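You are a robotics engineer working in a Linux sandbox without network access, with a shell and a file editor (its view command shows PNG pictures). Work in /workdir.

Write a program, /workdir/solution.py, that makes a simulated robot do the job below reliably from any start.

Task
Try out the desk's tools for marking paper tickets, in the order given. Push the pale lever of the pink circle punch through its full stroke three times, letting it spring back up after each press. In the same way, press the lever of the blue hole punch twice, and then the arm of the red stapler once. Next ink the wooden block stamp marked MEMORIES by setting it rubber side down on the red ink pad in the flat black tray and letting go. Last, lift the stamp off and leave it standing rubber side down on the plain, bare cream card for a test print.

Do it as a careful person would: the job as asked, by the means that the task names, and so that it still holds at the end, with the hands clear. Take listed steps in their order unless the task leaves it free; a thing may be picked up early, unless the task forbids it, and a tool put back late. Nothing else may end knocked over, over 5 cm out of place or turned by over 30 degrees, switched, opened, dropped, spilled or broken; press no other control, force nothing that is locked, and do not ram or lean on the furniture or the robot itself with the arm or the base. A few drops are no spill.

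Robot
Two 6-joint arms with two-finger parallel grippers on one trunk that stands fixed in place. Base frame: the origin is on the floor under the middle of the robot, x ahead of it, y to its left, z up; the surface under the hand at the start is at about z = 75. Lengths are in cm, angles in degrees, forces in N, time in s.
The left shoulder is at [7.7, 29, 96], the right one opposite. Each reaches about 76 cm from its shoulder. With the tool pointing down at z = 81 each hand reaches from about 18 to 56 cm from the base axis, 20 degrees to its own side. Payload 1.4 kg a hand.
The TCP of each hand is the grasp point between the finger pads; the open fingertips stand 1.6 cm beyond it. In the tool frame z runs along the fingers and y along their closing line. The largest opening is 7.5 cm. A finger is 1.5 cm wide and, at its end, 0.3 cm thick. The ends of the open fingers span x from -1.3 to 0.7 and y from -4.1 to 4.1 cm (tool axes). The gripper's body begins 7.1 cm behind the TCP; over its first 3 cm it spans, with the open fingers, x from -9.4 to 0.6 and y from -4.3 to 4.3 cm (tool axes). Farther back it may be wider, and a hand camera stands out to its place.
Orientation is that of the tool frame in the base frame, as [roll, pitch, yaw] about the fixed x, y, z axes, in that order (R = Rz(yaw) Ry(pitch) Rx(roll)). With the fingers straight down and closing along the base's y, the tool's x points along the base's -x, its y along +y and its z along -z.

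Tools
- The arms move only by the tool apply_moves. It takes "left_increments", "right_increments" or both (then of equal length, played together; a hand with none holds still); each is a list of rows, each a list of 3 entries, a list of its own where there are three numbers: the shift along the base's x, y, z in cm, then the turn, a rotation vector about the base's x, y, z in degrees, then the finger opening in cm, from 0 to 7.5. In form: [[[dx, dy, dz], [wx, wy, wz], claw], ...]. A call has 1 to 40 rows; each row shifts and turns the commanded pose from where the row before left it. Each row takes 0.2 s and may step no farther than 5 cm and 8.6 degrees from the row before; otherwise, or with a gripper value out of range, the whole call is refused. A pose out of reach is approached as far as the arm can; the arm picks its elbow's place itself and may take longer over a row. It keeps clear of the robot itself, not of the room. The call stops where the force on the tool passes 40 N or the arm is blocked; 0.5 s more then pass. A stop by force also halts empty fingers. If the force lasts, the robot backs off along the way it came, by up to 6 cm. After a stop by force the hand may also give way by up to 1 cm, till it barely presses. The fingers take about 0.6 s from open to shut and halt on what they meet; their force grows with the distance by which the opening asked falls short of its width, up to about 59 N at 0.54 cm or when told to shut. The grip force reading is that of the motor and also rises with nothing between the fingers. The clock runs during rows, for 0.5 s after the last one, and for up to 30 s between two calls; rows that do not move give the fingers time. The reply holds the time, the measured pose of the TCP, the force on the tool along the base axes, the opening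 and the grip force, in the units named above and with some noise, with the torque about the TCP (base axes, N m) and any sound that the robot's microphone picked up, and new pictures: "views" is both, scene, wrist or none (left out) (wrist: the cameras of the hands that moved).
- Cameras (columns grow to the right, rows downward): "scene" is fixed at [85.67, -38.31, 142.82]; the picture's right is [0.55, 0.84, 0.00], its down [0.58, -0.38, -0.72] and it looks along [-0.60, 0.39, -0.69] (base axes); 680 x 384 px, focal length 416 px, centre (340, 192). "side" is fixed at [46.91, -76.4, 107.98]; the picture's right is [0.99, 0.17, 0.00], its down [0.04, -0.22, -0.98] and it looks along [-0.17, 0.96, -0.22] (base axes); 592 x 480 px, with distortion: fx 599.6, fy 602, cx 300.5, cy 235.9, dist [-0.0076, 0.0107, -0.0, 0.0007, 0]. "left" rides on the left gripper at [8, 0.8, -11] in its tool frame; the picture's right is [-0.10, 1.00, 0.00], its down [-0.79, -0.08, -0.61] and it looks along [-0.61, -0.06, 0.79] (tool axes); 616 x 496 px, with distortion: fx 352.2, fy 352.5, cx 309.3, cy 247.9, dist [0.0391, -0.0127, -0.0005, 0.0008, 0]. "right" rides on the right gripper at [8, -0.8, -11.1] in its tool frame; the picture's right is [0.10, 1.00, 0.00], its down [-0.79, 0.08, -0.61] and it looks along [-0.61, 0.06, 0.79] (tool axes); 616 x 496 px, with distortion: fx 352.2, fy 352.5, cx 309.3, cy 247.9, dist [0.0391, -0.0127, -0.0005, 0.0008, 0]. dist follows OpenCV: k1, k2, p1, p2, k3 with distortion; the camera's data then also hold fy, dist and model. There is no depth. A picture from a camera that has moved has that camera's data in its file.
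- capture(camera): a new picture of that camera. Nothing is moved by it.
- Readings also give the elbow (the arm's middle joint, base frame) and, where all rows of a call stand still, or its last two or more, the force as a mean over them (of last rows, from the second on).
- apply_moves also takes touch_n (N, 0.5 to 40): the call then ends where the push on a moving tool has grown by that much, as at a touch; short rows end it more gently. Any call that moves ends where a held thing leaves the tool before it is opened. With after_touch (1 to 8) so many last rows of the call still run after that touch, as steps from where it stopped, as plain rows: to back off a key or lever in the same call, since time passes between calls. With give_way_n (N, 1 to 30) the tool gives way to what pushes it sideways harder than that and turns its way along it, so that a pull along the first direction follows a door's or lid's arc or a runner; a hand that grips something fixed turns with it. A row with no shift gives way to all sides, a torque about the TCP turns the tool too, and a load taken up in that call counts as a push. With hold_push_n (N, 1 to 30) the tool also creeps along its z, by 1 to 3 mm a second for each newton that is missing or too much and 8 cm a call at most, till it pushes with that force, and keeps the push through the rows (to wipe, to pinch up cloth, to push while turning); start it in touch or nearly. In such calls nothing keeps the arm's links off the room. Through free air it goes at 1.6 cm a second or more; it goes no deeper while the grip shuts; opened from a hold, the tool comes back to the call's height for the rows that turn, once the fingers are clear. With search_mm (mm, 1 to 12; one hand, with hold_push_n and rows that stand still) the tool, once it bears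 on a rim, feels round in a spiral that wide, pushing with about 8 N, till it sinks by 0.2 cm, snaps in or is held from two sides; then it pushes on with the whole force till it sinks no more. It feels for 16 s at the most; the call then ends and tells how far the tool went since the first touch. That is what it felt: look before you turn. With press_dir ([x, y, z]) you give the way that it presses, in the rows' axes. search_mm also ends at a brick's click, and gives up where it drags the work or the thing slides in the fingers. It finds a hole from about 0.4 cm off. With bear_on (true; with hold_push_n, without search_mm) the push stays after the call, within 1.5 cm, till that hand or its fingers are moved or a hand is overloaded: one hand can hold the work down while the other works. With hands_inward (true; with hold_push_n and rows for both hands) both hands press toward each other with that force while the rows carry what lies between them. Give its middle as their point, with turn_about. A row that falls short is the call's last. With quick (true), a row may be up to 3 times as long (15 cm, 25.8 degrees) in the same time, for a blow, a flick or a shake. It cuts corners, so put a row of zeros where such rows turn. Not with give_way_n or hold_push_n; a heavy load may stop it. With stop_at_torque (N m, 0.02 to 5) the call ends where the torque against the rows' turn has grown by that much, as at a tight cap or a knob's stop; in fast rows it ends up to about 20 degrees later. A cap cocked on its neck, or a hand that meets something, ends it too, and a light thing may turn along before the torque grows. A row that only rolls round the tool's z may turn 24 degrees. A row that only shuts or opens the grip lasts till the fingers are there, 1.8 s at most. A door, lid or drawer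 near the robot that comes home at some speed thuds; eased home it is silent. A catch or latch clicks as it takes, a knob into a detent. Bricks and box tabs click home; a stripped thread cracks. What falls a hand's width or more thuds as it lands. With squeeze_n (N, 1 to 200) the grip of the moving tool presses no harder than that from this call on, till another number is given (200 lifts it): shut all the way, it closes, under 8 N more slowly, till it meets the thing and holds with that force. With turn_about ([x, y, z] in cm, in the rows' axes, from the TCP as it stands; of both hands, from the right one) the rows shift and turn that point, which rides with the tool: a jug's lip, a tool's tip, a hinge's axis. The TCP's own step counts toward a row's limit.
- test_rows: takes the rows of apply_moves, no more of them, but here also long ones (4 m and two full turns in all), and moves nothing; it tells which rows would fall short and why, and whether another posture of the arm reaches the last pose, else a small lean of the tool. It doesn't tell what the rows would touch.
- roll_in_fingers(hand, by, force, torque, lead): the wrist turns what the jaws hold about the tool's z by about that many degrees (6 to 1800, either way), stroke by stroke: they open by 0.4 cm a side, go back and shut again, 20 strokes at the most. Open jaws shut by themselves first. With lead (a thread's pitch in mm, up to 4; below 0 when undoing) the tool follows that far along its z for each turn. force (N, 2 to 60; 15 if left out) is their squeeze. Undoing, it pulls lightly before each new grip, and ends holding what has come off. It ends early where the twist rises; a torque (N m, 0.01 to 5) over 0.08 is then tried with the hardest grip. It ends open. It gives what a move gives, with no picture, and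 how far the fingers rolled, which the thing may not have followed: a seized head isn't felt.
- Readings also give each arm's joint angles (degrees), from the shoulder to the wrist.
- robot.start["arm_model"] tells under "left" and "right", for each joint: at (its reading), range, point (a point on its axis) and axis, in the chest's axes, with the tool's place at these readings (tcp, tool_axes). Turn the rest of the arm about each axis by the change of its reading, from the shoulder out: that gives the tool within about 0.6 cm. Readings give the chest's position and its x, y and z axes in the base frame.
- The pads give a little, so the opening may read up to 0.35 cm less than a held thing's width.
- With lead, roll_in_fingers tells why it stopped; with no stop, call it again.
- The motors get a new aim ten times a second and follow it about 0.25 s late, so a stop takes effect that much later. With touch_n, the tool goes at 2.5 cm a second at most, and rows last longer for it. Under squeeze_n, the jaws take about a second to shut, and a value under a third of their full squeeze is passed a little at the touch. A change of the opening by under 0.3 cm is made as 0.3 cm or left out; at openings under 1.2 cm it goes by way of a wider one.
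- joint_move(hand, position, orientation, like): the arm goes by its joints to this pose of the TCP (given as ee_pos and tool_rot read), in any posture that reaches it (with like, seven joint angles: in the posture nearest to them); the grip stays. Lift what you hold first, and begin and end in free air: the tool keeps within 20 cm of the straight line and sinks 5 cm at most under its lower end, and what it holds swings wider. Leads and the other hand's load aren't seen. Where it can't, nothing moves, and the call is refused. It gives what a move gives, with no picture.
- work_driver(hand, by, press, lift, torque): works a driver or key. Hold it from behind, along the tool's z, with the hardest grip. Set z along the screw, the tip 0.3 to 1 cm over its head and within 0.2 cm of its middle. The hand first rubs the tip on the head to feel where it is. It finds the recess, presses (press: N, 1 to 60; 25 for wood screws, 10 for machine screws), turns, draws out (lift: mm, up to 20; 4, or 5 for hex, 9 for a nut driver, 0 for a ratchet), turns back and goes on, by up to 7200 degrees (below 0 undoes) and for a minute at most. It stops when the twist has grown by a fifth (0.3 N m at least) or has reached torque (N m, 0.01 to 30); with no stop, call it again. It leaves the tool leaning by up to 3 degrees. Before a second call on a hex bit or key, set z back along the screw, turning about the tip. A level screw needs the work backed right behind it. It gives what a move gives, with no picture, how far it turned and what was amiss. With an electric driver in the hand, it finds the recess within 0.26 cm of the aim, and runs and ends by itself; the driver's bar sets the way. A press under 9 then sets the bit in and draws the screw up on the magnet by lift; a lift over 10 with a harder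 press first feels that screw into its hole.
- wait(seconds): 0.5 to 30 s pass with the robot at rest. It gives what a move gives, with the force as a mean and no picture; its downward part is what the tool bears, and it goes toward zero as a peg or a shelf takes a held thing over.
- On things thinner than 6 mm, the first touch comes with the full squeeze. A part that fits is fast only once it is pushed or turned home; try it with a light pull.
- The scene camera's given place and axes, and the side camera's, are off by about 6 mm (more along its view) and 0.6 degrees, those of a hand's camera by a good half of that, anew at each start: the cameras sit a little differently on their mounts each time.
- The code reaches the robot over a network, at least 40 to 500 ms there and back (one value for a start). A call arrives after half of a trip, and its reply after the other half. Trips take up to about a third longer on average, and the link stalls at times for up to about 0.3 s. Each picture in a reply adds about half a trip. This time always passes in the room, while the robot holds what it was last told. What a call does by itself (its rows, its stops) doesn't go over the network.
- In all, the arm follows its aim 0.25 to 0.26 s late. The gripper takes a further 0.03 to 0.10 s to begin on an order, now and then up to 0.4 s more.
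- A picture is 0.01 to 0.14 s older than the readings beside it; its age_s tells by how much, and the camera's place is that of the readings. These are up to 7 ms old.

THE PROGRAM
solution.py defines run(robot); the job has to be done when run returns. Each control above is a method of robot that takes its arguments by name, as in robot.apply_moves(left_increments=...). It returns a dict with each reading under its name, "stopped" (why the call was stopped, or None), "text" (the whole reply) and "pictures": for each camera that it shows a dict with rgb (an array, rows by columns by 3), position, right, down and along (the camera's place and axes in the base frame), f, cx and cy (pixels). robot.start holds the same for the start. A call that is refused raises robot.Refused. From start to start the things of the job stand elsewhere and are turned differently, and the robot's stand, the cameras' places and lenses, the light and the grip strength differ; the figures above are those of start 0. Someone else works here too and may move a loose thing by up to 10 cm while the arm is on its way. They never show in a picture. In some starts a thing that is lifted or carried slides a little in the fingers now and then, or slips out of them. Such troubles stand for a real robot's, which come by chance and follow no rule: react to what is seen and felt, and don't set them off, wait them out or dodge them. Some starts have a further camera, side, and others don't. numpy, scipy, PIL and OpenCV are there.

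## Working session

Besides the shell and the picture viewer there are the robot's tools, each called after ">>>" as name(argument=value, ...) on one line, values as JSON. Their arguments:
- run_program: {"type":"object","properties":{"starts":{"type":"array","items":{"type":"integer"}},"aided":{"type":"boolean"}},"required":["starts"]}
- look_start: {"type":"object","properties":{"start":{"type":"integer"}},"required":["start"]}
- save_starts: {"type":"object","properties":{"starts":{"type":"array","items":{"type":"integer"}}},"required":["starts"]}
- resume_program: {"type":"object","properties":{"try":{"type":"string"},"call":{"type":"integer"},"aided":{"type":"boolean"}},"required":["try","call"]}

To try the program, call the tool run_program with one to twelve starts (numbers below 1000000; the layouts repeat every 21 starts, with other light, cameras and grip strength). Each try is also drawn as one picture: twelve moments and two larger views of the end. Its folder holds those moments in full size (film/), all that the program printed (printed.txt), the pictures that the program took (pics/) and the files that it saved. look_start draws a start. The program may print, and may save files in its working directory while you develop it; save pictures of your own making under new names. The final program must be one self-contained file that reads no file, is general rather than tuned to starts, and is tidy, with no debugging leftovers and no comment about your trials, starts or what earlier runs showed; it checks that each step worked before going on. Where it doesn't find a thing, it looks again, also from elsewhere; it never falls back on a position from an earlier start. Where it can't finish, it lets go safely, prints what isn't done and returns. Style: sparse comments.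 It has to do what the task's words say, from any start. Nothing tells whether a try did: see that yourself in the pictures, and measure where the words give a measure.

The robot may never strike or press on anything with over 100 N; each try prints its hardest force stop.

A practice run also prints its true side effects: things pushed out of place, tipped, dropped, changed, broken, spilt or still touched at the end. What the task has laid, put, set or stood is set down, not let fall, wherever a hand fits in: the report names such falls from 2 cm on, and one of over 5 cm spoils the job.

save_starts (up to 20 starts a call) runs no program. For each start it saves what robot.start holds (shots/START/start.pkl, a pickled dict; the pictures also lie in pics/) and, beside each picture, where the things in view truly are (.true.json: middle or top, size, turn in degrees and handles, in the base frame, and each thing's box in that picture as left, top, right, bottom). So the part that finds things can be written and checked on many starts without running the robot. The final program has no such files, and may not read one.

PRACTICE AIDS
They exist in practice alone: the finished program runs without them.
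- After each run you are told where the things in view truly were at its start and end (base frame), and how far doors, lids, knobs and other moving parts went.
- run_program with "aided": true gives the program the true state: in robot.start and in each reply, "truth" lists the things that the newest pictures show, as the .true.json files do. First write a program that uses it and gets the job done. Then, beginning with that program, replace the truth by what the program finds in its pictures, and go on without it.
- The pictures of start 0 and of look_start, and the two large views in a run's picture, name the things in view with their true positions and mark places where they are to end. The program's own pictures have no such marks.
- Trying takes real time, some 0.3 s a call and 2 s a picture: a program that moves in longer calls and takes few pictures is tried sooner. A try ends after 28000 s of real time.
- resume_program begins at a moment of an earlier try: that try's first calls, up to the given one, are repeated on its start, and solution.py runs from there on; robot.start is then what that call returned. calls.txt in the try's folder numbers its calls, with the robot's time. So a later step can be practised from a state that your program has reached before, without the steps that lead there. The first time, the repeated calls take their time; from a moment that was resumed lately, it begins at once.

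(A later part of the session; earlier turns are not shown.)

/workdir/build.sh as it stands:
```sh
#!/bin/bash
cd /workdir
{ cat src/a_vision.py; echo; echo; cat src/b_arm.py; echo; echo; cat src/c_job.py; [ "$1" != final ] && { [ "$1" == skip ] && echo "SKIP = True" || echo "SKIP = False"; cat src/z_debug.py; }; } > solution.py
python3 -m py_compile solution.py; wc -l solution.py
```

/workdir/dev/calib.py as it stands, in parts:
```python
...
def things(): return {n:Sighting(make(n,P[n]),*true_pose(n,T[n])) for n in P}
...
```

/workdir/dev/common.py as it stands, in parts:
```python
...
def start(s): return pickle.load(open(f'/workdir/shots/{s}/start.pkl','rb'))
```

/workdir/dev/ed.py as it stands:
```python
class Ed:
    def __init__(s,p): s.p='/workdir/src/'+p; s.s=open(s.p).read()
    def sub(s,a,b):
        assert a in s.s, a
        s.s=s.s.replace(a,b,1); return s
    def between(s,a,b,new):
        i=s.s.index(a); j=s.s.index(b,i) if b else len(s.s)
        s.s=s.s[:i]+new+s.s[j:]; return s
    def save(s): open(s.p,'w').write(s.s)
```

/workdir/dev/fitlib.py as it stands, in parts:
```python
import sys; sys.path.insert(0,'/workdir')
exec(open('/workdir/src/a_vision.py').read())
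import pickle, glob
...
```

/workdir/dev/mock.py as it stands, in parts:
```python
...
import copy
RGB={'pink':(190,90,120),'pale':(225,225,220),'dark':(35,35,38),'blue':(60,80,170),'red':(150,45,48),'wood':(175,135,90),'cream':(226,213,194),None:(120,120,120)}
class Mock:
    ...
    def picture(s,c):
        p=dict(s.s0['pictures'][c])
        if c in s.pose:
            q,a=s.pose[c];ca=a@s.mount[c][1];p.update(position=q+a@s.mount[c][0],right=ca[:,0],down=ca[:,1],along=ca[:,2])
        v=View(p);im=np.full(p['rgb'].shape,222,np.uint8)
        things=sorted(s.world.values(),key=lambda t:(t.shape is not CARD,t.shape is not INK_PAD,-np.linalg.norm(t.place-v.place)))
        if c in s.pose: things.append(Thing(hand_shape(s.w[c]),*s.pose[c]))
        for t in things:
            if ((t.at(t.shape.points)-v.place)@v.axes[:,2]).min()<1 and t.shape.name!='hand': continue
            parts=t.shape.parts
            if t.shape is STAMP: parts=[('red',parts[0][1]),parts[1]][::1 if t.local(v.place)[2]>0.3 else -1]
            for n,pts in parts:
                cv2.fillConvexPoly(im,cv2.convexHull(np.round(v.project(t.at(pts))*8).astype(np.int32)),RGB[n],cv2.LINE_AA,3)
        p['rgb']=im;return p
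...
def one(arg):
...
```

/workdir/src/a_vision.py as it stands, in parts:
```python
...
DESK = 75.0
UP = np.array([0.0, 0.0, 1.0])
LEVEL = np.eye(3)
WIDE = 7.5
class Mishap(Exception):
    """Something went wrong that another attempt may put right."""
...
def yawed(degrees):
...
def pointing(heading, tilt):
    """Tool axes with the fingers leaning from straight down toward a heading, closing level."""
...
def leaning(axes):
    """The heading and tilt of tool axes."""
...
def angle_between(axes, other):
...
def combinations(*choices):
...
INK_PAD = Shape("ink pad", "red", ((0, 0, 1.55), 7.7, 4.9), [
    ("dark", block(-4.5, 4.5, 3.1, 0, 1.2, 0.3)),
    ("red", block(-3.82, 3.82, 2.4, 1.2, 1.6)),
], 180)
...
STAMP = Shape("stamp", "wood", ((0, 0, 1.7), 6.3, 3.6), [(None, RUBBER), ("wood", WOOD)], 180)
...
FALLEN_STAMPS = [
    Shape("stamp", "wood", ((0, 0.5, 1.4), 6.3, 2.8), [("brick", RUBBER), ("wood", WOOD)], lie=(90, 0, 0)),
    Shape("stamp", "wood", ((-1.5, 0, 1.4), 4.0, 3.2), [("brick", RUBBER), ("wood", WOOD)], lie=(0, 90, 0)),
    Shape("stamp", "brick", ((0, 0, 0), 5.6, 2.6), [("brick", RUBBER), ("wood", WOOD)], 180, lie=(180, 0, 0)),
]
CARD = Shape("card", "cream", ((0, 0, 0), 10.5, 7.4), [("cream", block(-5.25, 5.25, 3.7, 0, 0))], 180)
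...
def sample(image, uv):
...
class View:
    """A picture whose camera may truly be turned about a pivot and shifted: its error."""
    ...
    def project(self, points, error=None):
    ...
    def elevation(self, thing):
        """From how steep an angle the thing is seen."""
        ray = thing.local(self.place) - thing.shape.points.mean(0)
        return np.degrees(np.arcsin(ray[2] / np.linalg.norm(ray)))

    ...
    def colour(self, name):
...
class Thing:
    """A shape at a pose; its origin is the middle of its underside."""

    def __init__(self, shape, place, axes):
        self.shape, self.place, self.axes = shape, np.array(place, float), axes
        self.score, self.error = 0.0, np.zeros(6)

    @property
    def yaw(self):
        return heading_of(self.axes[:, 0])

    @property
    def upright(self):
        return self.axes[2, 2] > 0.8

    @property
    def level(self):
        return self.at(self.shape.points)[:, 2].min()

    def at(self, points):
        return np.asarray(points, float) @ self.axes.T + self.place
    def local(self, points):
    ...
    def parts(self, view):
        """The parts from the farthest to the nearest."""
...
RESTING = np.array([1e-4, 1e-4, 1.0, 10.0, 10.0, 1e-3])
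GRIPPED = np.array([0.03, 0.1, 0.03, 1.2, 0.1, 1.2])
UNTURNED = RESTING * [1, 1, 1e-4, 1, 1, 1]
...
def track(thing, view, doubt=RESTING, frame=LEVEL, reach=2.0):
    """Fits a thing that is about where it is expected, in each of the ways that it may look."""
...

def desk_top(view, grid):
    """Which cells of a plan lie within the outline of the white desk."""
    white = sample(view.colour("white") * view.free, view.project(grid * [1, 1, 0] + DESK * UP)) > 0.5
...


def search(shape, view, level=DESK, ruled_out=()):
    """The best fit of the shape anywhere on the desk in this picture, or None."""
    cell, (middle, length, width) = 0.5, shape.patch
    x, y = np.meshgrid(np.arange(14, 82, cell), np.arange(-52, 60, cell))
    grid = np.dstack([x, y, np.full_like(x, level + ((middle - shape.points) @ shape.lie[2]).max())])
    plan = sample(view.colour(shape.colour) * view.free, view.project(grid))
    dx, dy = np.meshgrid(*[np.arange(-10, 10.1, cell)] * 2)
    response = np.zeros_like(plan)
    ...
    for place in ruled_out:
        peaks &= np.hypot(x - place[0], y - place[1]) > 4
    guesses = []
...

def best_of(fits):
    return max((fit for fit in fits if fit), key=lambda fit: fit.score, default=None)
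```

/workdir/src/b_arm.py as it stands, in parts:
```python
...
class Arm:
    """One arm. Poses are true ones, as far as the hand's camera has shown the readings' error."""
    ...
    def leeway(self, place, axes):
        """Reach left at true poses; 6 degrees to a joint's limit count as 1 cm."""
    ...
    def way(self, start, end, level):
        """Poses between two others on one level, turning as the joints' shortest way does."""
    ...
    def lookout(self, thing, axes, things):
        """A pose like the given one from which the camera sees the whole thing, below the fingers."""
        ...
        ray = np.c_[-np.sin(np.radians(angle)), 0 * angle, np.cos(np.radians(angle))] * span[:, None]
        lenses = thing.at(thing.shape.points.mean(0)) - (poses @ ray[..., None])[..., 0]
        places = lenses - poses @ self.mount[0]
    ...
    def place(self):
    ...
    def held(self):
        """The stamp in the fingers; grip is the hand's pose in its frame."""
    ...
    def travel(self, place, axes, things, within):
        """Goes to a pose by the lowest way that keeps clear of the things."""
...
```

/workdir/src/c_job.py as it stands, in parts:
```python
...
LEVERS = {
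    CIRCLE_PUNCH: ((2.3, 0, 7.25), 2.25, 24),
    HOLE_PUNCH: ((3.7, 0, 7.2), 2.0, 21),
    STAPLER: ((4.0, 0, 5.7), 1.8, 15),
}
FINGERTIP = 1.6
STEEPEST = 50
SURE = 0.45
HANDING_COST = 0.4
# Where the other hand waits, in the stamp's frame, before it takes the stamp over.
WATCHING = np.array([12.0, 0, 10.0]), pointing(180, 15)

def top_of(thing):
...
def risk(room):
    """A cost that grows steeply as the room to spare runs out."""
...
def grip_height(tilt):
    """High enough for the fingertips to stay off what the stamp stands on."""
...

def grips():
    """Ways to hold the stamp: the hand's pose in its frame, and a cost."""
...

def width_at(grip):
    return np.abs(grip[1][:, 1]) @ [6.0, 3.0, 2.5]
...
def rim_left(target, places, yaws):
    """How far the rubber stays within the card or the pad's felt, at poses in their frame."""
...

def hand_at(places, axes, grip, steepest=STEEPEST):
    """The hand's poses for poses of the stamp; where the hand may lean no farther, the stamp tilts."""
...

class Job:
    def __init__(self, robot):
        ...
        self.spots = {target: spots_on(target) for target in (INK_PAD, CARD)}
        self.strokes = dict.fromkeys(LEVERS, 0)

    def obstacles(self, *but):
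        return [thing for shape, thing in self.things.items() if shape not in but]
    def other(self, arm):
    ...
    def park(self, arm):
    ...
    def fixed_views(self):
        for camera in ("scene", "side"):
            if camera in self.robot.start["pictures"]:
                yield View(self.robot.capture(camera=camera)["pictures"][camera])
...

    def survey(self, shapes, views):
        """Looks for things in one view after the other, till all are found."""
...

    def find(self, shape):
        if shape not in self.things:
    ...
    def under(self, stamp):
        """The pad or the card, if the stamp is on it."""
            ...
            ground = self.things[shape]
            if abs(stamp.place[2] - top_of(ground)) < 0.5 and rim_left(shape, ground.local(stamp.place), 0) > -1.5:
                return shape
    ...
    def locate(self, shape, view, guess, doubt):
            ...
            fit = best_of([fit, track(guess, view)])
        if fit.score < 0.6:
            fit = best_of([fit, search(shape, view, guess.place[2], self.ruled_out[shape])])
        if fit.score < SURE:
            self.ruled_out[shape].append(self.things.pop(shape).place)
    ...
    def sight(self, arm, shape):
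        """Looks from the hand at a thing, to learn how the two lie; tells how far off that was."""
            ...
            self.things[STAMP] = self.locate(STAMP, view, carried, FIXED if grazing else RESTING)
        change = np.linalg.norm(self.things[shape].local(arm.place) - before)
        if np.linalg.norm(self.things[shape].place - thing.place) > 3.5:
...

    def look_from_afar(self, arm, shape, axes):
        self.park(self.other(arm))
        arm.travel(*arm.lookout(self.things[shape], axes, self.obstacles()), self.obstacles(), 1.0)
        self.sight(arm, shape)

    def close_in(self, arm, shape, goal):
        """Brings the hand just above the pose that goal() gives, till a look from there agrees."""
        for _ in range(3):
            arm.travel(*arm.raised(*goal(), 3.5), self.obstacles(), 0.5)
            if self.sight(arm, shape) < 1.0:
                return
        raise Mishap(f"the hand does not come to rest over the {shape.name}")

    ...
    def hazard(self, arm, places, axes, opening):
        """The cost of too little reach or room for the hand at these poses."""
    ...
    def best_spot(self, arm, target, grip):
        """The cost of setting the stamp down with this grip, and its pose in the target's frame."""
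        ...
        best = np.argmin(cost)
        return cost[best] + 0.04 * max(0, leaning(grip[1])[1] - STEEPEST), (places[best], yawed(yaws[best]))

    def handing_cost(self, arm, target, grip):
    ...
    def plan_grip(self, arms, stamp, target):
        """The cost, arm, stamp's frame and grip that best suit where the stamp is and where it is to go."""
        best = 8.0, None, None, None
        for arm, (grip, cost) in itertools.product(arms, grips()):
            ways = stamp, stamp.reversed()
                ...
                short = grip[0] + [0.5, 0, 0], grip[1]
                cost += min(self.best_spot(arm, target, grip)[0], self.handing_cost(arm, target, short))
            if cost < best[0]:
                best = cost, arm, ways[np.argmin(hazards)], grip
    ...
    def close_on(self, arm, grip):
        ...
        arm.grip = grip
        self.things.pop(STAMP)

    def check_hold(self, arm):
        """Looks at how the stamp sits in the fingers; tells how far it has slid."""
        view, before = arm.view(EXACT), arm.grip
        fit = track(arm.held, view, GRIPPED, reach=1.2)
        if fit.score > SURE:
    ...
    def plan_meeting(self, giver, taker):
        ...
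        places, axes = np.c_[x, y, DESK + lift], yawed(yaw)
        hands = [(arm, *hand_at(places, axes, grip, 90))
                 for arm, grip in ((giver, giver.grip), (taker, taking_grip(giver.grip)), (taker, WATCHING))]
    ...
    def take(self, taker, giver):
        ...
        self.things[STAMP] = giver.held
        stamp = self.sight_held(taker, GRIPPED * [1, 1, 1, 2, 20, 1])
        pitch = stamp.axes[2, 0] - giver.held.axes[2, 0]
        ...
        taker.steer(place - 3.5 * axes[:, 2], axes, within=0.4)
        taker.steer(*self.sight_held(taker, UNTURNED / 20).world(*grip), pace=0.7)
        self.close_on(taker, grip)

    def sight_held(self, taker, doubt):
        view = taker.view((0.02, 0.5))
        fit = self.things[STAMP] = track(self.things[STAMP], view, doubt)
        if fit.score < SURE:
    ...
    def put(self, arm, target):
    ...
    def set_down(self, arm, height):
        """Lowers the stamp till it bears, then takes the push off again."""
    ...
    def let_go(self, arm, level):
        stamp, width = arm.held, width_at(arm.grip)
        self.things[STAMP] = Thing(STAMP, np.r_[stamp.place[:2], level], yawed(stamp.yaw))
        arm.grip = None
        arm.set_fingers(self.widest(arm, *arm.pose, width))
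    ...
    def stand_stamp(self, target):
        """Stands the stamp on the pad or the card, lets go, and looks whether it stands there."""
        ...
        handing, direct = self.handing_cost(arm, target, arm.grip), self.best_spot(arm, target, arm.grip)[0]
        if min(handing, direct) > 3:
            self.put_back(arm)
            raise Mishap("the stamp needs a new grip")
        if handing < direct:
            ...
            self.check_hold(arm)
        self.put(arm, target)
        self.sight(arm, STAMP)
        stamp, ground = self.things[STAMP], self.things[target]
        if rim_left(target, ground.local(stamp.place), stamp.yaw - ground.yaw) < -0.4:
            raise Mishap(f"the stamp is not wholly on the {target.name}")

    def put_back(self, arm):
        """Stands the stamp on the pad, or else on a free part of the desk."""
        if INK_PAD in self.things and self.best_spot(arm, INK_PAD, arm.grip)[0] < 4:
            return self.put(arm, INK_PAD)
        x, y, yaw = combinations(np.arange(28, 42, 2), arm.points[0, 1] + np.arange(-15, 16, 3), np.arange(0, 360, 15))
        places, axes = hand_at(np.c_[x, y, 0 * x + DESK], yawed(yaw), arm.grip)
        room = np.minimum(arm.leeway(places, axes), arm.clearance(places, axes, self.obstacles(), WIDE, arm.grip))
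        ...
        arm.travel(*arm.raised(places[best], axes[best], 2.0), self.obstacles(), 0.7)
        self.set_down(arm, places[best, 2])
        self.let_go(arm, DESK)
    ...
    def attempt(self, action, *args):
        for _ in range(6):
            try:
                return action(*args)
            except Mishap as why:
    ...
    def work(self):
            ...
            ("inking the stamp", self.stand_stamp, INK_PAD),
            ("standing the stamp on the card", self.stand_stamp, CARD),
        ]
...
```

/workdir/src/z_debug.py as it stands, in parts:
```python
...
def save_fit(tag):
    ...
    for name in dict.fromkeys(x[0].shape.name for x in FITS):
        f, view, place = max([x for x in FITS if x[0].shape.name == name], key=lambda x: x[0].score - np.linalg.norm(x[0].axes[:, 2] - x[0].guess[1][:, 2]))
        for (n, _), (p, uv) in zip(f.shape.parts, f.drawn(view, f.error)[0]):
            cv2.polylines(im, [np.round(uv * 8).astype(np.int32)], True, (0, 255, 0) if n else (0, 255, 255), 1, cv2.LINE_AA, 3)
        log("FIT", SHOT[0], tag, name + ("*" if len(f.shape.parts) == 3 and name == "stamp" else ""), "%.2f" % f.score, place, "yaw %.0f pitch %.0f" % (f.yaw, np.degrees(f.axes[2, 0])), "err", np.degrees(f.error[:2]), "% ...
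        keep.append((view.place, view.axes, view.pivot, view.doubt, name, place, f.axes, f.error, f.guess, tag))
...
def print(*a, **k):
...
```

```bash
cd /workdir/dev; grep -h SURVEY ../runs/01[678]*/log.txt | grep -o "stamp \[[^;]*;" | awk '{print $NF}' | sort | tr '\n' ' '; python3 - <<'E'
from ed import Ed
e=Ed('a_vision.py')
e.sub('''        ray = thing.local(self.place) - thing.shape.points.mean(0)
''','''        ray = self.place - thing.middle
''')
e.sub('''    @property
    def level(self):''','''    @property
    def middle(self):
        return self.at(self.shape.points.mean(0))

    @property
    def level(self):''')
e.sub('''def best_of(fits):
    return max((fit for fit in fits if fit), key=lambda fit: fit.score, default=None)''','''def best_of(fits):
    """The best fit. With its rubber turned away, a fallen stamp looks much like an upright one."""
    return max(filter(None, fits), key=lambda fit: fit.score - 0.06 * fit.upright, default=None)''')
e.save()
e=Ed('b_arm.py')
e.sub("lenses = thing.at(thing.shape.points.mean(0)) -","lenses = thing.middle -")
e.save()
e=Ed('c_job.py')
e.sub("STEEPEST = 50\n","PLACING_TILTS = (-20, 50)\n")
e.sub("HANDING_COST = 0.4\n","HANDING_COST = 0.4\nREGRIP_COST = 3.0\n")
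e.between("def grips():","def width_at",'''def grips(stamp):
    """Ways to hold the stamp: the hand's pose in its frame, and a cost."""
    if stamp.upright:
        tilts = np.arange(0, 56, 5)
        ways = np.c_[combinations([0], tilts, (0, 0.8, 1.5, 2.1)), combinations([90], tilts, (0, 0.7))]
        for heading, tilt, back in ways.T:
            grip = grip_height(tilt) * UP - back * yawed(heading)[:, 0], pointing(heading, tilt)
            yield grip, 0.002 * tilt + 0.04 * back ** 2 + heading / 300
    else:
        for axes in pointing(*combinations((0, 90), np.arange(-180, 180, 5))):
            yield (1.25 * UP - axes[:, 2], axes), 0.0


''')
e.between("def hand_at(","class Job",'''def askew(grip):
    """How far from upright the stamp stays, where the hand leans as far as it may to set it down."""
    tilt = leaning(grip[1])[1]
    return abs(tilt - np.clip(tilt, *PLACING_TILTS))


def hand_at(places, axes, grip, tilts=PLACING_TILTS):
    """The hand's poses for poses of the stamp; where the hand may lean no farther, the stamp tilts."""
    heading, tilt = leaning(grip[1])
    hand = pointing(heading, np.clip(tilt, *tilts))
    points = (STAMP.points - grip[0]) @ grip[1] @ hand.T
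    return places - axes @ np.r_[points.mean(0)[:2], points[:, 2].min()], axes @ hand


''')
e.s=e.s.replace("grip, 90)","grip, (0, 90))")
e.sub('''        self.strokes = dict.fromkeys(LEVERS, 0)
''','''        self.strokes = dict.fromkeys(LEVERS, 0)
        self.regrips = 0
''')
e.between("    def survey(","    def find(",'''    def seek(self, shape, view):
        """The best fit of a thing anywhere in the view; the stamp may have fallen over, or be on the pad."""
        ways = [shape, *FALLEN_STAMPS] if shape is STAMP else [shape]
        fit = best_of(search(way, view, DESK, self.ruled_out[shape]) for way in ways)
        if shape is STAMP and INK_PAD in self.things:
            raised = best_of(search(way, view, top_of(self.things[INK_PAD]), self.ruled_out[shape]) for way in ways)
            fit = raised if raised and self.under(raised) is INK_PAD else fit
        if fit:
            fit.shape = shape
        return fit

    def survey(self, shapes, views):
        """Looks for things in one view after the other, till all are found."""
        for view in views:
            for shape in shapes:
                fit = shape not in self.things and self.seek(shape, view)
                if fit and fit.score > SURE:
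                    self.things[shape] = fit
            if set(shapes) <= set(self.things):
                break

''')
e.sub("if abs(stamp.place[2] - top_of(ground)) < 0.5 and rim_left(shape, ground.local(stamp.place), 0) > -1.5:","if abs(stamp.level - top_of(ground)) < 0.5 and rim_left(shape, ground.local(stamp.middle), 0) > -1.5:")
e.sub('''        if fit.score < 0.6:
            fit = best_of([fit, search(shape, view, guess.place[2], self.ruled_out[shape])])
''','''        if fit.score < 0.6 or shape is STAMP and doubt is RESTING and fit.score < 0.92:
            fit = best_of([fit, self.seek(shape, view)])
''')
e.between("        change = np.linalg.norm(self.things[shape].local","    def look_from_afar",'''        found = self.things[shape]
        if np.linalg.norm(found.place - thing.place) > 3.5 or angle_between(found.axes, thing.axes) > 35:
            raise Mishap(f"the {shape.name} has been moved")
        return np.linalg.norm(found.local(arm.place) - before)

''')
e.sub("return cost[best] + 0.04 * max(0, leaning(grip[1])[1] - STEEPEST), (places[best], yawed(yaws[best]))","return cost[best] + 0.04 * askew(grip) + risk(7 - askew(grip) / 5), (places[best], yawed(yaws[best]))")
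e.sub("best = 8.0, None, None, None","best = 9.0, None, None, None")
e.sub("itertools.product(arms, grips())","itertools.product(arms, grips(stamp))")
e.sub('''                cost += min(self.best_spot(arm, target, grip)[0], self.handing_cost(arm, target, short))
''','''                cost += min(self.best_spot(arm, target, grip)[0], self.handing_cost(arm, target, short),
                            REGRIP_COST + self.regrips + askew(grip) / 50)
''')
e.sub('''        self.things.pop(STAMP)

    def check_hold''','''        self.things.pop(STAMP)
        self.ruled_out[STAMP].clear()

    def check_hold''')
e.sub("fit = track(arm.held, view, GRIPPED, reach=1.2)","fit = track(arm.held, view, GRIPPED, arm.axes, reach=1.2)")
e.sub("stamp = self.sight_held(taker, GRIPPED * [1, 1, 1, 2, 20, 1])","stamp = self.sight_held(taker, GRIPPED * [1, 1, 1, 2, 20, 1], giver.held.axes)")
e.sub("self.sight_held(taker, UNTURNED / 20)","self.sight_held(taker, UNTURNED / 20, LEVEL)")
e.sub("def sight_held(self, taker, doubt):","def sight_held(self, taker, doubt, frame):")
e.sub("track(self.things[STAMP], view, doubt)","track(self.things[STAMP], view, doubt, frame)")
e.sub('''        self.things[STAMP] = Thing(STAMP, np.r_[stamp.place[:2], level], yawed(stamp.yaw))
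''','''        if stamp.upright:
            self.things[STAMP] = Thing(STAMP, np.r_[stamp.middle[:2], level], yawed(stamp.yaw))
''')
e.sub('''        if min(handing, direct) > 3:
            self.put_back(arm)
''','''        if min(handing, direct) > REGRIP_COST + self.regrips:
            self.regrips += 1
            self.put_back(arm)
''')
e.sub('''        self.put(arm, target)
        self.sight(arm, STAMP)
        stamp, ground = self.things[STAMP], self.things[target]
        if rim_left(target, ground.local(stamp.place), stamp.yaw - ground.yaw) < -0.4:
            raise Mishap(f"the stamp is not wholly on the {target.name}")
''','''        self.put(arm, target)
        self.look_from_afar(arm, STAMP, arm.axes)
        stamp, ground = self.things[STAMP], self.things[target]
        if not stamp.upright or rim_left(target, ground.local(stamp.place), stamp.yaw - ground.yaw) < -0.4:
            raise Mishap(f"the stamp does not stand wholly on the {target.name}")

    def make_print(self):
        """Takes the stamp to the card, by way of the pad if it has been anywhere else since."""
        if not self.holder and not (self.find(STAMP).upright and self.under(self.things[STAMP])):
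            self.stand_stamp(INK_PAD)
        self.stand_stamp(CARD)
''')
e.sub("arm.travel(*arm.lookout(self.things[shape], axes","arm.travel(*arm.lookout(self.find(shape), axes")
e.sub('("standing the stamp on the card", self.stand_stamp, CARD)','("standing the stamp on the card", self.make_print)')
e.sub("for _ in range(6):\n            try:\n                return action","for _ in range(8):\n            try:\n                return action")
e.save()
s=open('mock.py').read()
s=s.replace("if t.shape is STAMP: parts=[('red',parts[0][1])","if t.shape is STAMP: parts=[('brick',parts[0][1])").replace("'wood':(175","'brick':(150,78,66),'wood':(175")
open('mock.py','w').write(s)
e=Ed('z_debug.py')
e.sub("zip(f.shape.parts, f.drawn","zip(f.parts(view), f.drawn")
e.sub("key=lambda x: x[0].score - np.linalg.norm(x[0].axes[:, 2] - x[0].guess[1][:, 2]))","key=lambda x: x[0].score - 0.06 * x[0].upright - np.linalg.norm(x[0].axes[:, 2] - x[0].guess[1][:, 2]))")
e.sub('''name + ("*" if''','''name + ("" if f.upright else " FALLEN%s" % np.round(f.axes[2]).astype(int)) + ("*" if''')
e.save()
E
time OMP_NUM_THREADS=1 python3 mock.py 2 5 3:slip1s12 3:slip1t12 3:slip1e12 3:slip1u12 7:slip2s25 7:slip2t25 0:slip2s30 0:slip2e20
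```

```text
0.63; 0.69; 0.71; 0.72; 0.74; 0.79; 0.82; 0.84; 0.85; 0.88; 0.89; 0.89; 0.91; 0.91; 0.91; 0.94; 0.94; 2 calls 172 strokes [3, 2, 1] lifts 3 off card [-0.  0.  0.] up 1.00 held [] 
5 calls 160 strokes [3, 2, 1] lifts 2 off card [-0.5  0.1  0. ] up 1.00 held [] 
3:slip1s12 calls 199 strokes [3, 2, 1] lifts 4 off card [1.1 0.  0. ] up 1.00 held [] ['rest [41.  19.8] drop 8.4 up [0 1 0]', 'rest [28.  15.1] drop 0.1 up [0 1 0]', 'rest [49.7 29.6] drop 0.3 up [0 0 1]', 'rest [62.7 -2.9] drop 0.0 up [0 0 1]']
Trying again: the stamp slipped out of the fingers.
Trying again: the stamp has been moved.
Trying again: the stamp needs a new grip.
3:slip1t12 calls 197 strokes [3, 2, 1] lifts 4 off card [1. 0. 0.] up 1.00 held [] ['rest [41.  19.8] drop 8.6 up [ 0  0 -1]', 'rest [28.  14.9] drop 0.2 up [-1  0  0]', 'rest [49.7 29.4] drop 0.7 up [0 0 1]', 'rest [62.7 -3. ] drop 0.0 up [0 0 1]']
Trying again: the stamp slipped out of the fingers.
Trying again: the stamp needs a new grip.
3:slip1e12 calls 196 strokes [3, 2, 1] lifts 4 off card [1. 0. 0.] up 1.00 held [] ['rest [41.  19.8] drop 6.9 up [-1  0  0]', 'rest [27.9 14.7] drop 0.1 up [-1  0  0]', 'rest [49.7 29.4] drop 0.2 up [0 0 1]', 'rest [62.7 -3. ] drop 0.0 up [0 0 1]']
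Trying again: the stamp slipped out of the fingers.
Trying again: the stamp needs a new grip.
3:slip1u12 calls 169 strokes [3, 2, 1] lifts 3 off card [1.1 0.  0. ] up 1.00 held [] ['rest [41.  19.8] drop 8.6 up [0 0 1]', 'rest [49.6 29.5] drop 0.0 up [0 0 1]', 'rest [62.7 -3. ] drop 0.0 up [0 0 1]']
Trying again: the stamp slipped out of the fingers.
7:slip2s25 calls 198 strokes [3, 2, 1] lifts 4 off card [0.  0.5 0. ] up 1.00 held [] ['rest [40.4 28. ] drop 0.1 up [0 0 1]', 'rest [48.5 11.9] drop 9.3 up [0 1 0]', 'rest [40.3 28.2] drop 0.5 up [0 0 1]', 'rest [ 53.3 -11.5] drop 0.0 up [0 0 1]']
Trying again: the stamp slipped out of the fingers.
7:slip2t25 calls 220 strokes [3, 2, 1] lifts 5 off card [0.  0.5 0. ] up 1.00 held [] ['rest [40.4 28. ] drop 0.1 up [0 0 1]', 'rest [48.5 11.9] drop 9.6 up [ 0  0 -1]', 'rest [40.5 27.9] drop 0.0 up [0 0 1]', 'rest [ 53.3 -11.5] drop 0.0 up [0 0 1]']
Trying again: the stamp slipped out of the fingers.
0:slip2s30 calls 232 strokes [3, 2, 1] lifts 5 off card [-0.  0.  0.] up 1.00 held [] ['rest [45.5 26.3] drop 0.2 up [0 0 1]', 'rest [55.7  3.3] drop 6.5 up [0 1 0]', 'rest [28.  15.1] drop 0.6 up [0 0 1]', 'rest [45.4 26.3] drop 0.2 up [0 0 1]', 'rest [ 57.5 -10.5] drop 0.2 up [0 0 1]']
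Trying again: the stamp slipped out of the fingers.
Trying again: the stamp needs a new grip.
0:slip2e20 calls 221 strokes [3, 2, 1] lifts 5 off card [-0. -0.  0.] up 1.00 held [] ['rest [45.5 26.3] drop 0.2 up [0 0 1]', 'rest [53.  12.6] drop 5.0 up [-1  0  0]', 'rest [45.7 26.4] drop 0.6 up [0 0 1]', 'rest [ 57.5 -10.5] drop 0.2 up [0 0 1]']
Trying again: the stamp slipped out of the fingers.

real	2m16.745s
user	4m20.202s
sys	0m8.219s
```

```bash
cd /workdir/dev; python3 - <<'E'
from ed import Ed
e=Ed('a_vision.py')
e.between("def desk_top(","def search(",'''def desk_plan():
    """A grid of points over the desk, half a centimetre apart."""
    x, y = np.meshgrid(np.arange(14, 82, 0.5), np.arange(-52, 60, 0.5))
    return np.dstack([x, y, np.full_like(x, DESK)])


def bare_desk(view, width):
    """Which cells of the plan show the white desk for so many cells across."""
    white = sample(view.colour("white") * view.free, view.project(desk_plan())) > 0.5
    return cv2.erode(white.astype(np.uint8), np.ones((width, width)), borderValue=0)


def desk_top(view):
    """Which cells of the plan lie within the desk's outline."""
    white = cv2.dilate(bare_desk(view, 7), np.ones((7, 7)))
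    if white.any():
        cv2.fillConvexPoly(white, cv2.convexHull(cv2.findNonZero(white)), 1)
    return white > 0


''')
e.between("    cell, (middle, length","    plan = sample",'''    middle, length, width = shape.patch
    grid = desk_plan() + (level - DESK + ((middle - shape.points) @ shape.lie[2]).max()) * UP
''')
e.sub("np.arange(-10, 10.1, cell)","np.arange(-10, 10.1, 0.5)")
e.sub("desk_top(view, grid)","desk_top(view)")
e.sub("peaks &= np.hypot(x - place[0], y - place[1]) > 4","peaks &= np.linalg.norm((grid - place)[..., :2], axis=-1) > 4")
e.save()
e=Ed('c_job.py')
e.sub('''            if camera in self.robot.start["pictures"]:''','''            if camera == "scene" or camera in self.robot.start["pictures"]:''')
e.between("        x, y, yaw = combinations(np.arange(28, 42, 2)","        self.set_down(arm, places[best, 2])",'''        self.park(self.other(arm))
        bare = desk_plan()[::4, ::4][bare_desk(next(self.fixed_views()), 21)[::4, ::4] > 0]
        if not len(bare):
            raise Mishap("no bare part of the desk is to be seen")
        yaws = np.arange(0, 360, 15)
        places, axes = hand_at(np.repeat(bare, len(yaws), 0), yawed(np.tile(yaws, len(bare))), arm.grip)
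        # The next grip may need the hand to lean another way.
        cost = self.hazard(arm, places, axes, WIDE) + 0.02 * np.abs(np.linalg.norm(places - arm.points[0], axis=1) - 33)
        best = np.argmin(cost)
        arm.travel(*arm.raised(places[best], axes[best], 2.0), self.obstacles(), 0.7)
''')
e.sub("or else on a free part of the desk","or else on a bare part of the desk")
e.save()
E
cat > t_bare.py <<'E'
from lib import *
ims=[]
for k in (0,3,12,9):
    s=start(k);v=View(s['pictures']['scene']);b=desk_plan()[::4,::4][bare_desk(v,21)[::4,::4]>0];im=v.rgb[:,:,::-1].copy()
    for u in v.project(b).astype(int): cv2.circle(im,tuple(map(int,u)),2,(0,200,0),-1)
    print(k,len(b),b.min(0),b.max(0));ims.append(cv2.resize(im,None,fx=.75,fy=.75,interpolation=cv2.INTER_AREA))
cv2.imwrite('../view/z.png',np.vstack([np.hstack(ims[:2]),np.hstack(ims[2:])]))
class R: start=start(0)
a=Arm(R,'left');print(a.points[0],a.links)
for t in (-25,0,25,50):
    r=np.arange(10,75);p=np.c_[r+a.points[0,0],0*r+a.points[0,1],0*r+77];l=a.leeway(p,pointing(0,t));print(t,r[l>2][[0,-1]])
E
python3 t_bare.py
```

```text
0 246 [ 26. -46.  75.] [70. 54. 75.]
3 169 [ 32. -28.  75.] [76. 54. 75.]
12 207 [ 22. -44.  75.] [76. 54. 75.]
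9 182 [ 32. -46.  75.] [64. 54. 75.]
[ 5.99 29.99 91.91] [ 2.   26.4  25.22  7.4 ]
-25 [10 34]
0 [11 46]
25 [22 57]
50 [32 67]
```

View /workdir/view/z.png

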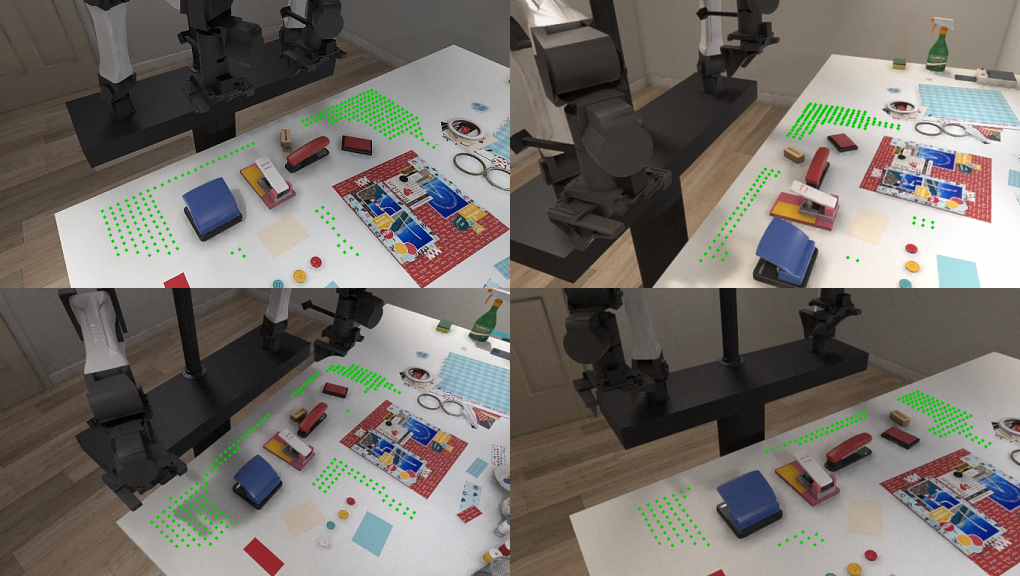

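```bash
cd /workdir; sed -i 's/axis=1) - 33)/axis=1) - 36)/' src/c_job.py; ./build.sh skip; grep -n "fixed_views\|TUMBLE" runs/020_start42/log.txt | cut -c1-60
```

```text
1399 solution.py
1:  #1 t0 fixed_views<survey<tumble_in scene   p None F None
2:  #2 t0 fixed_views<survey<tumble_in side   p None F None 
51:TUMBLE width 5.9
68:  #62 t0 fixed_views<shoot<tumble_in scene   p None F Non
69:  #63 t0 fixed_views<shoot<tumble_in side   p None F None
79:TUMBLE width 5.88
100:  #97 t0 fixed_views<shoot<tumble_in scene   p None F No
101:  #98 t0 fixed_views<shoot<tumble_in side   p None F Non
```

>>> resume_program(try="020_start42", call=98)

```text
start 42: the program ran to its end; ended at 493 s after 121 calls; force stops 0; side effects: stamp memories tipped; picture: runs/021_start42/film.png
truly, at the start (base frame, cm): punch lever middle [44.5, -5.0, 80.8], turned to -14.0 degrees (shut -14.0, open 0.0); hole punch lever middle [43.0, -22.0, 80.8], turned to -0.0 degrees (shut 0.0, open 16.0); stapler arm middle [42.0, 9.9, 79.1], turned to -0.0 degrees (shut 0.0, open 9.0); rubber stamp middle [32.0, 9.4, 76.2], turned 145.0 degrees; red ink pad middle [45.7, 26.4, 75.8], turned -137.0 degrees; card middle [57.5, -10.5, 75.0], turned 89.0 degrees; punch ram middle [44.0, -5.0, 78.8], slid to 1.22 (shut -0.1, open 1.4); card strip middle [41.2, -7.0, 76.2], turned -90.0 degrees; stapler middle [42.0, 10.0, 76.6], turned -90.0 degrees; hole punch middle [44.0, -22.0, 76.9], turned -90.0 degrees; circle punch middle [42.8, -5.0, 77.5], turned -90.0 degrees; self-adhesive button middle [62.1, 27.5, 75.4], turned -70.0 degrees; card strip middle [58.0, -36.5, 75.0], turned -93.0 degrees
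truly, at the end (base frame, cm): punch lever middle [44.5, -5.0, 80.8], turned to -14.0 degrees (shut -14.0, open 0.0); hole punch lever middle [43.0, -22.0, 80.8], turned to -0.0 degrees (shut 0.0, open 16.0); stapler arm middle [42.0, 9.9, 79.1], turned to -0.0 degrees (shut 0.0, open 9.0); rubber stamp middle [37.0, 42.1, 76.2], turned 122.0 degrees; red ink pad middle [45.7, 26.4, 75.8], turned -137.0 degrees; card middle [57.5, -10.5, 75.0], turned 89.0 degrees; hole punch middle [44.0, -22.0, 76.9], turned -90.0 degrees; card strip middle [58.0, -36.5, 75.0], turned -93.0 degrees; black paper offcut middle [56.6, 58.6, 75.0], its own corners [[52.5, 59.2, 75.0], [55.8, 55.1, 75.0], [60.4, 57.5, 75.0], [57.6, 62.7, 75.0]], 100% lying open; paper word strip middle [56.0, 61.4, 75.1], its own corners [[55.8, 62.8, 75.1], [55.7, 60.0, 75.1], [56.2, 59.9, 75.1], [56.3, 62.8, 75.1]], 100% lying open; paper label middle [56.9, 60.8, 75.2], its own corners [[56.9, 62.2, 75.2], [56.4, 59.5, 75.2], [56.9, 59.3, 75.2], [57.4, 62.1, 75.2]], 100% lying open; film strip paper middle [59.3, 53.9, 75.0], its own corners [[56.6, 54.8, 75.0], [57.7, 51.6, 75.0], [62.0, 53.1, 75.0], [61.0, 56.3, 75.0]], 100% lying open; paper camera middle [59.3, 56.2, 75.2], its own corners [[57.5, 58.4, 75.2], [56.4, 55.8, 75.2], [61.1, 53.9, 75.2], [62.2, 56.5, 75.3]], 100% lying open; seat ticket middle [59.2, 61.1, 75.2], its own corners [[58.0, 63.3, 75.2], [58.6, 58.6, 75.2], [60.2, 58.9, 75.2], [60.1, 63.6, 75.2]], 100% lying open; white tape roll middle [59.5, 61.8, 75.7], turned -90.0 degrees; starry paper card middle [58.8, 62.6, 75.1], its own corners [[56.7, 66.1, 75.1], [56.3, 58.6, 75.1], [61.0, 59.1, 75.2], [61.2, 66.6, 75.2]], 100% lying open
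truly, parts that move: punch lever turns from -14 (shut) to 0 (open) degrees: -14 at the start, -14 to -14 on the way, -14 at the end; hole punch lever turns from 0 (shut) to 16 (open) degrees: -0 at the start, -0 to -0 on the way, -0 at the end; stapler arm turns from 0 (shut) to 9 (open) degrees: -0 at the start, -0 to -0 on the way, -0 at the end; punch ram slides from -1 (shut) to 14 (open) mm: 12.2 at the start, 12.2 to 12.2 on the way, 12.2 at the end
Trying again: the stamp has been moved.
Trying again: the left hand did not get to where it was sent.
Trying again: the left hand did not get to where it was sent.
Trying again: the right hand did not get to where it was sent.
Trying again: the right hand did not get to where it was sent.
Trying again: the right hand did not get to where it was sent.
Trying again: the right hand did not get to where it was sent.
Trying again: the right hand did not get to where it was sent.
Stopped: the right hand did not get to where it was sent. Not done: inking the stamp, standing the stamp on the card.
```

>>> resume_program(try="020_start63", call=65)

```text
start 63: the program ran to its end; ended at 486 s after 199 calls; force stops 0; side effects: none; picture: runs/022_start63/film.png
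truly, at the start (base frame, cm): punch lever middle [44.5, -5.0, 80.8], turned to -14.0 degrees (shut -14.0, open 0.0); hole punch lever middle [43.0, -22.0, 80.8], turned to -0.0 degrees (shut 0.0, open 16.0); stapler arm middle [42.0, 9.9, 79.1], turned to -0.0 degrees (shut 0.0, open 9.0); rubber stamp middle [32.0, 9.4, 76.2], turned 145.0 degrees; red ink pad middle [45.7, 26.4, 75.8], turned -137.0 degrees; card middle [57.5, -10.5, 75.0], turned 89.0 degrees; stapler middle [42.0, 10.0, 76.6], turned -90.0 degrees; punch ram middle [44.0, -5.0, 78.8], slid to 1.22 (shut -0.1, open 1.4); card strip middle [41.2, -7.0, 76.2], turned -90.0 degrees; hole punch middle [44.0, -22.0, 76.9], turned -90.0 degrees; circle punch middle [42.8, -5.0, 77.5], turned -90.0 degrees; self-adhesive button middle [62.1, 27.5, 75.4], turned -70.0 degrees; card strip middle [58.0, -36.5, 75.0], turned -93.0 degrees; self-adhesive button middle [66.5, -18.5, 75.3], turned -40.0 degrees; heart sticker middle [65.3, 25.0, 75.2], turned -90.0 degrees; short piece of twine middle [64.1, 28.7, 75.3]
truly, at the end (base frame, cm): punch lever middle [44.5, -5.0, 80.8], turned to -14.0 degrees (shut -14.0, open 0.0); hole punch lever middle [43.0, -22.0, 80.8], turned to -0.0 degrees (shut 0.0, open 16.0); stapler arm middle [42.0, 9.9, 79.1], turned to -0.0 degrees (shut 0.0, open 9.0); rubber stamp middle [38.4, 36.1, 76.2], turned -164.0 degrees; red ink pad middle [45.7, 26.4, 75.8], turned -137.0 degrees; card middle [57.5, -10.5, 75.0], turned 89.0 degrees; hole punch middle [44.0, -22.0, 76.9], turned -90.0 degrees; card strip middle [58.0, -36.5, 75.0], turned -93.0 degrees
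truly, parts that move: punch lever turns from -14 (shut) to 0 (open) degrees: -14 at the start, -14 to -14 on the way, -14 at the end; hole punch lever turns from 0 (shut) to 16 (open) degrees: -0 at the start, -0 to -0 on the way, -0 at the end; stapler arm turns from 0 (shut) to 9 (open) degrees: -0 at the start, -0 to -0 on the way, -0 at the end; punch ram slides from -1 (shut) to 14 (open) mm: 12.2 at the start, 12.2 to 12.2 on the way, 12.2 at the end
Trying again: the ink pad is not where it was.
Trying again: the stamp needs a new grip.
Trying again: the stamp needs a new grip.
Trying again: the stamp needs a new grip.
Trying again: the stamp needs a new grip.
Trying again: the stamp needs a new grip.
Trying again: the stamp needs a new grip.
Trying again: no hand can take the stamp to the ink pad.
Stopped: no hand can take the stamp to the ink pad. Not done: inking the stamp, standing the stamp on the card.
```

```bash
cd /workdir; grep -E "^(SURVEY|FIT|SAYS|GRIP|CLOSE|DOWN|    grip)" runs/021_start42/log.txt | sed -E 's/ +/ /g' | cut -c1-150 | head -22;  grep -B9 -m1 "did not get" runs/021_start42/log.txt | sed -E 's/ +/ /g' | cut -c1-130; echo; grep -E "^(SURVEY|FIT|SAYS|GRIP|CLOSE|DOWN|    grip)" runs/022_start63/log.txt | sed -E 's/ +/ /g' | cut -c1-250 | head -16
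```

```text
SURVEY 3.1s circle punch [42.34 -5.73 75. ] 180 0.86; hole punch [ 43.37 -22.77 75. ] 180 0.92; stapler [41.58 9.32 75. ] 90 0.87; ink pad [45.53 25.6
GRIP 0.3s left [0.71 0. 0.54] head -68 tilt 45 w3 direct 1269.82 handing 1.24
FIT 1 sight stamp FALLEN[ 0 0 -1] 0.93 [39.67 42.4 77.5 ] yaw 111 pitch 0 err [-0.86 -0.81] 0.27
GRIP 0.4s left [0.71 0. 0.54] head -69 tilt 45 w3 direct 1269.89 handing 1.31
FIT 2 sight stamp FALLEN[ 0 0 -1] 0.91 [42.01 47.88 77.5 ] yaw 112 pitch -0 err [ 0.79 -0.01] -0.09
SAYS Trying again: the stamp has been moved.
GRIP 0.3s left [0.71 0. 0.54] head 112 tilt 45 w3 direct 1269.86 handing 1.31
FIT 3 sight stamp FALLEN[ 0 0 -1] 0.93 [41.44 48.38 77.5 ] yaw -69 pitch 0 err [1.34 0.54] 0.02
GRIP 0.4s left [0.71 0. 0.54] head 111 tilt 45 w3 direct 1269.81 handing 1.37
FIT 4 sight stamp FALLEN[ 0 0 -1] 0.96 [41.49 48.32 77.5 ] yaw -69 pitch 0 err [ 0.17 -0.89] -0.01
CLOSE left grip [0.71 0. 0.54] head 0 tilt -135 F [-3.2, 1.0, 2.5] w 2.9
FIT 5 hold stamp FALLEN[ 0 0 -1] 0.98 [41.08 48.19 79.62] yaw -68 pitch -1 err [ 0. -0.] -0.00
 grip [0.65 0.02 0.64] head 0 tilt -135
SAYS Trying again: the left hand did not get to where it was sent.
FIT 6 hold stamp FALLEN[ 1 0 -1] 0.98 [33.14 17.85 87.12] yaw 148 pitch 43 err [-0. 0.] 0.00
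 grip [0.62 0.02 0.66] head 0 tilt -136
SAYS Trying again: the left hand did not get to where it was sent.
FIT 7 hold stamp FALLEN[ 1 0 -1] 0.98 [32.89 16.98 87.42] yaw 142 pitch 42 err [0. 0.] -0.00
 grip [0.61 0.02 0.68] head 0 tilt -137
SAYS Trying again: the right hand did not get to where it was sent.
FIT 8 hold stamp FALLEN[ 1 0 -1] 0.98 [32.84 16.97 87.43] yaw 141 pitch 42 err [0. 0.] -0.00
 grip [0.61 0.02 0.69] head 0 tilt -137
 grip [0.65 0.02 0.64] head 0 tilt -135
MEET 0.8s [28. 12. 79.] -90.00000000000001
 #30 t260 travel<hand_over<stand_stamp r 29 [ 4.63 44.63 0. ] p [27.9, -0.4, 97.2] F [-1.4, -2.1, -1.6] w 7.5 
 #31 t262 steer<travel<hand_over r 8 [ 0.1 0.4 -8.2] p [28.2, 0.43, 89.3] F [0.9, 1.0, 1.1] w 7.5 
 #32 t269 travel<hand_over<stand_stamp l 40 [-13.27 -35.44 3.8 ] p [32.74, 18.41, 83.02] F [3.8, -2.0, -1.5] w 2.9 
 #33 t270 steer<travel<hand_over l 10 [-4.73 -6.27 0. ] p [32.74, 18.42, 83.02] F [3.4, -2.5, -0.9] w 2.9 
 #34 t270 steer<travel<hand_over l 10 [-4.73 -6.28 0. ] p [32.73, 18.42, 83.02] F [3.3, -1.9, -0.5] w 2.9 
 #35 t271 steer<travel<hand_over l 10 [-4.72 -6.28 0. ] p [32.73, 18.42, 83.02] F [3.9, -1.6, -0.9] w 2.9 
 #36 t272 steer<travel<hand_over l 10 [-4.72 -6.28 0. ] p [32.73, 18.42, 83.02] F [3.3, -1.9, -0.7] w 2.9 
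SAYS Trying again: the left hand did not get to where it was sent.

SURVEY 4.3s circle punch [43.14 -5.48 75. ] -180 0.86; hole punch [ 44.24 -22.25 75. ] 179 0.87; stapler [42.59 9.45 75. ] 89 0.87; ink pad [46.5 25.74 75. ] 42 0.81; stamp [41.06 42.55 78. ] 167 0.81; card [ 57.73 -10.95 75. ] 89 0.90;
GRIP 0.2s left [0.57 0. 2.07] head 22 tilt 55 w3 direct 0.73 handing inf
FIT 1 sight stamp FALLEN[1 0 0] 0.97 [40.42 43.23 78. ] yaw -7 pitch 57 err [ 0.15 -1.85] 0.53
GRIP 0.3s left [0.57 0. 2.07] head 22 tilt 55 w3 direct 0.76 handing inf
FIT 2 sight stamp FALLEN[1 0 0] 0.94 [40.59 43.57 78. ] yaw -18 pitch 57 err [-0.79 -0.22] 0.17
CLOSE left grip [0.57 0. 2.07] head 0 tilt -35 F [-0.7, -1.2, -1.1] w 2.92
FIT 3 hold stamp FALLEN[1 0 0] 0.85 [40.44 43.6 80.3 ] yaw 21 pitch 57 err [ 0. -0.] 0.00
 grip [0.36 0.02 2.25] head -0 tilt -29
FIT 4 sight ink pad 0.90 [45.36 25.83 75. ] yaw 41 pitch 0 err [-0.56 1.14] -0.84
FIT 5 sight ink pad 0.21 [45.15 26.53 75. ] yaw 42 pitch 0 err [3.76 2.73] 0.19
SAYS Trying again: the ink pad is not where it was.
SURVEY 0.2s circle punch [42. -5.39 75. ] -180 0.86; hole punch [ 43.1 -22.15 75. ] 179 0.87; stapler [41.45 9.55 75. ] 89 0.87; card [ 56.59 -10.85 75. ] 89 0.90; ink pad [40.03 11.14 75. ] 94 0.59;
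FIT 6 hold stamp 0.96 [44.83 25.62 84.84] yaw 48 pitch 13 err [-0. 0.] -0.00
 grip [0.91 0.02 1.85] head 1 tilt -34
DOWN miss 0.29 head 76 tilt -19 room [3.88] leeway 5.5
SAYS Trying again: the stamp needs a new grip.
```

```bash
cd /workdir; python3 dev/mont.py 3 380 runs/022_start63/fit0[456].jpg
```

```text
(no output)
```

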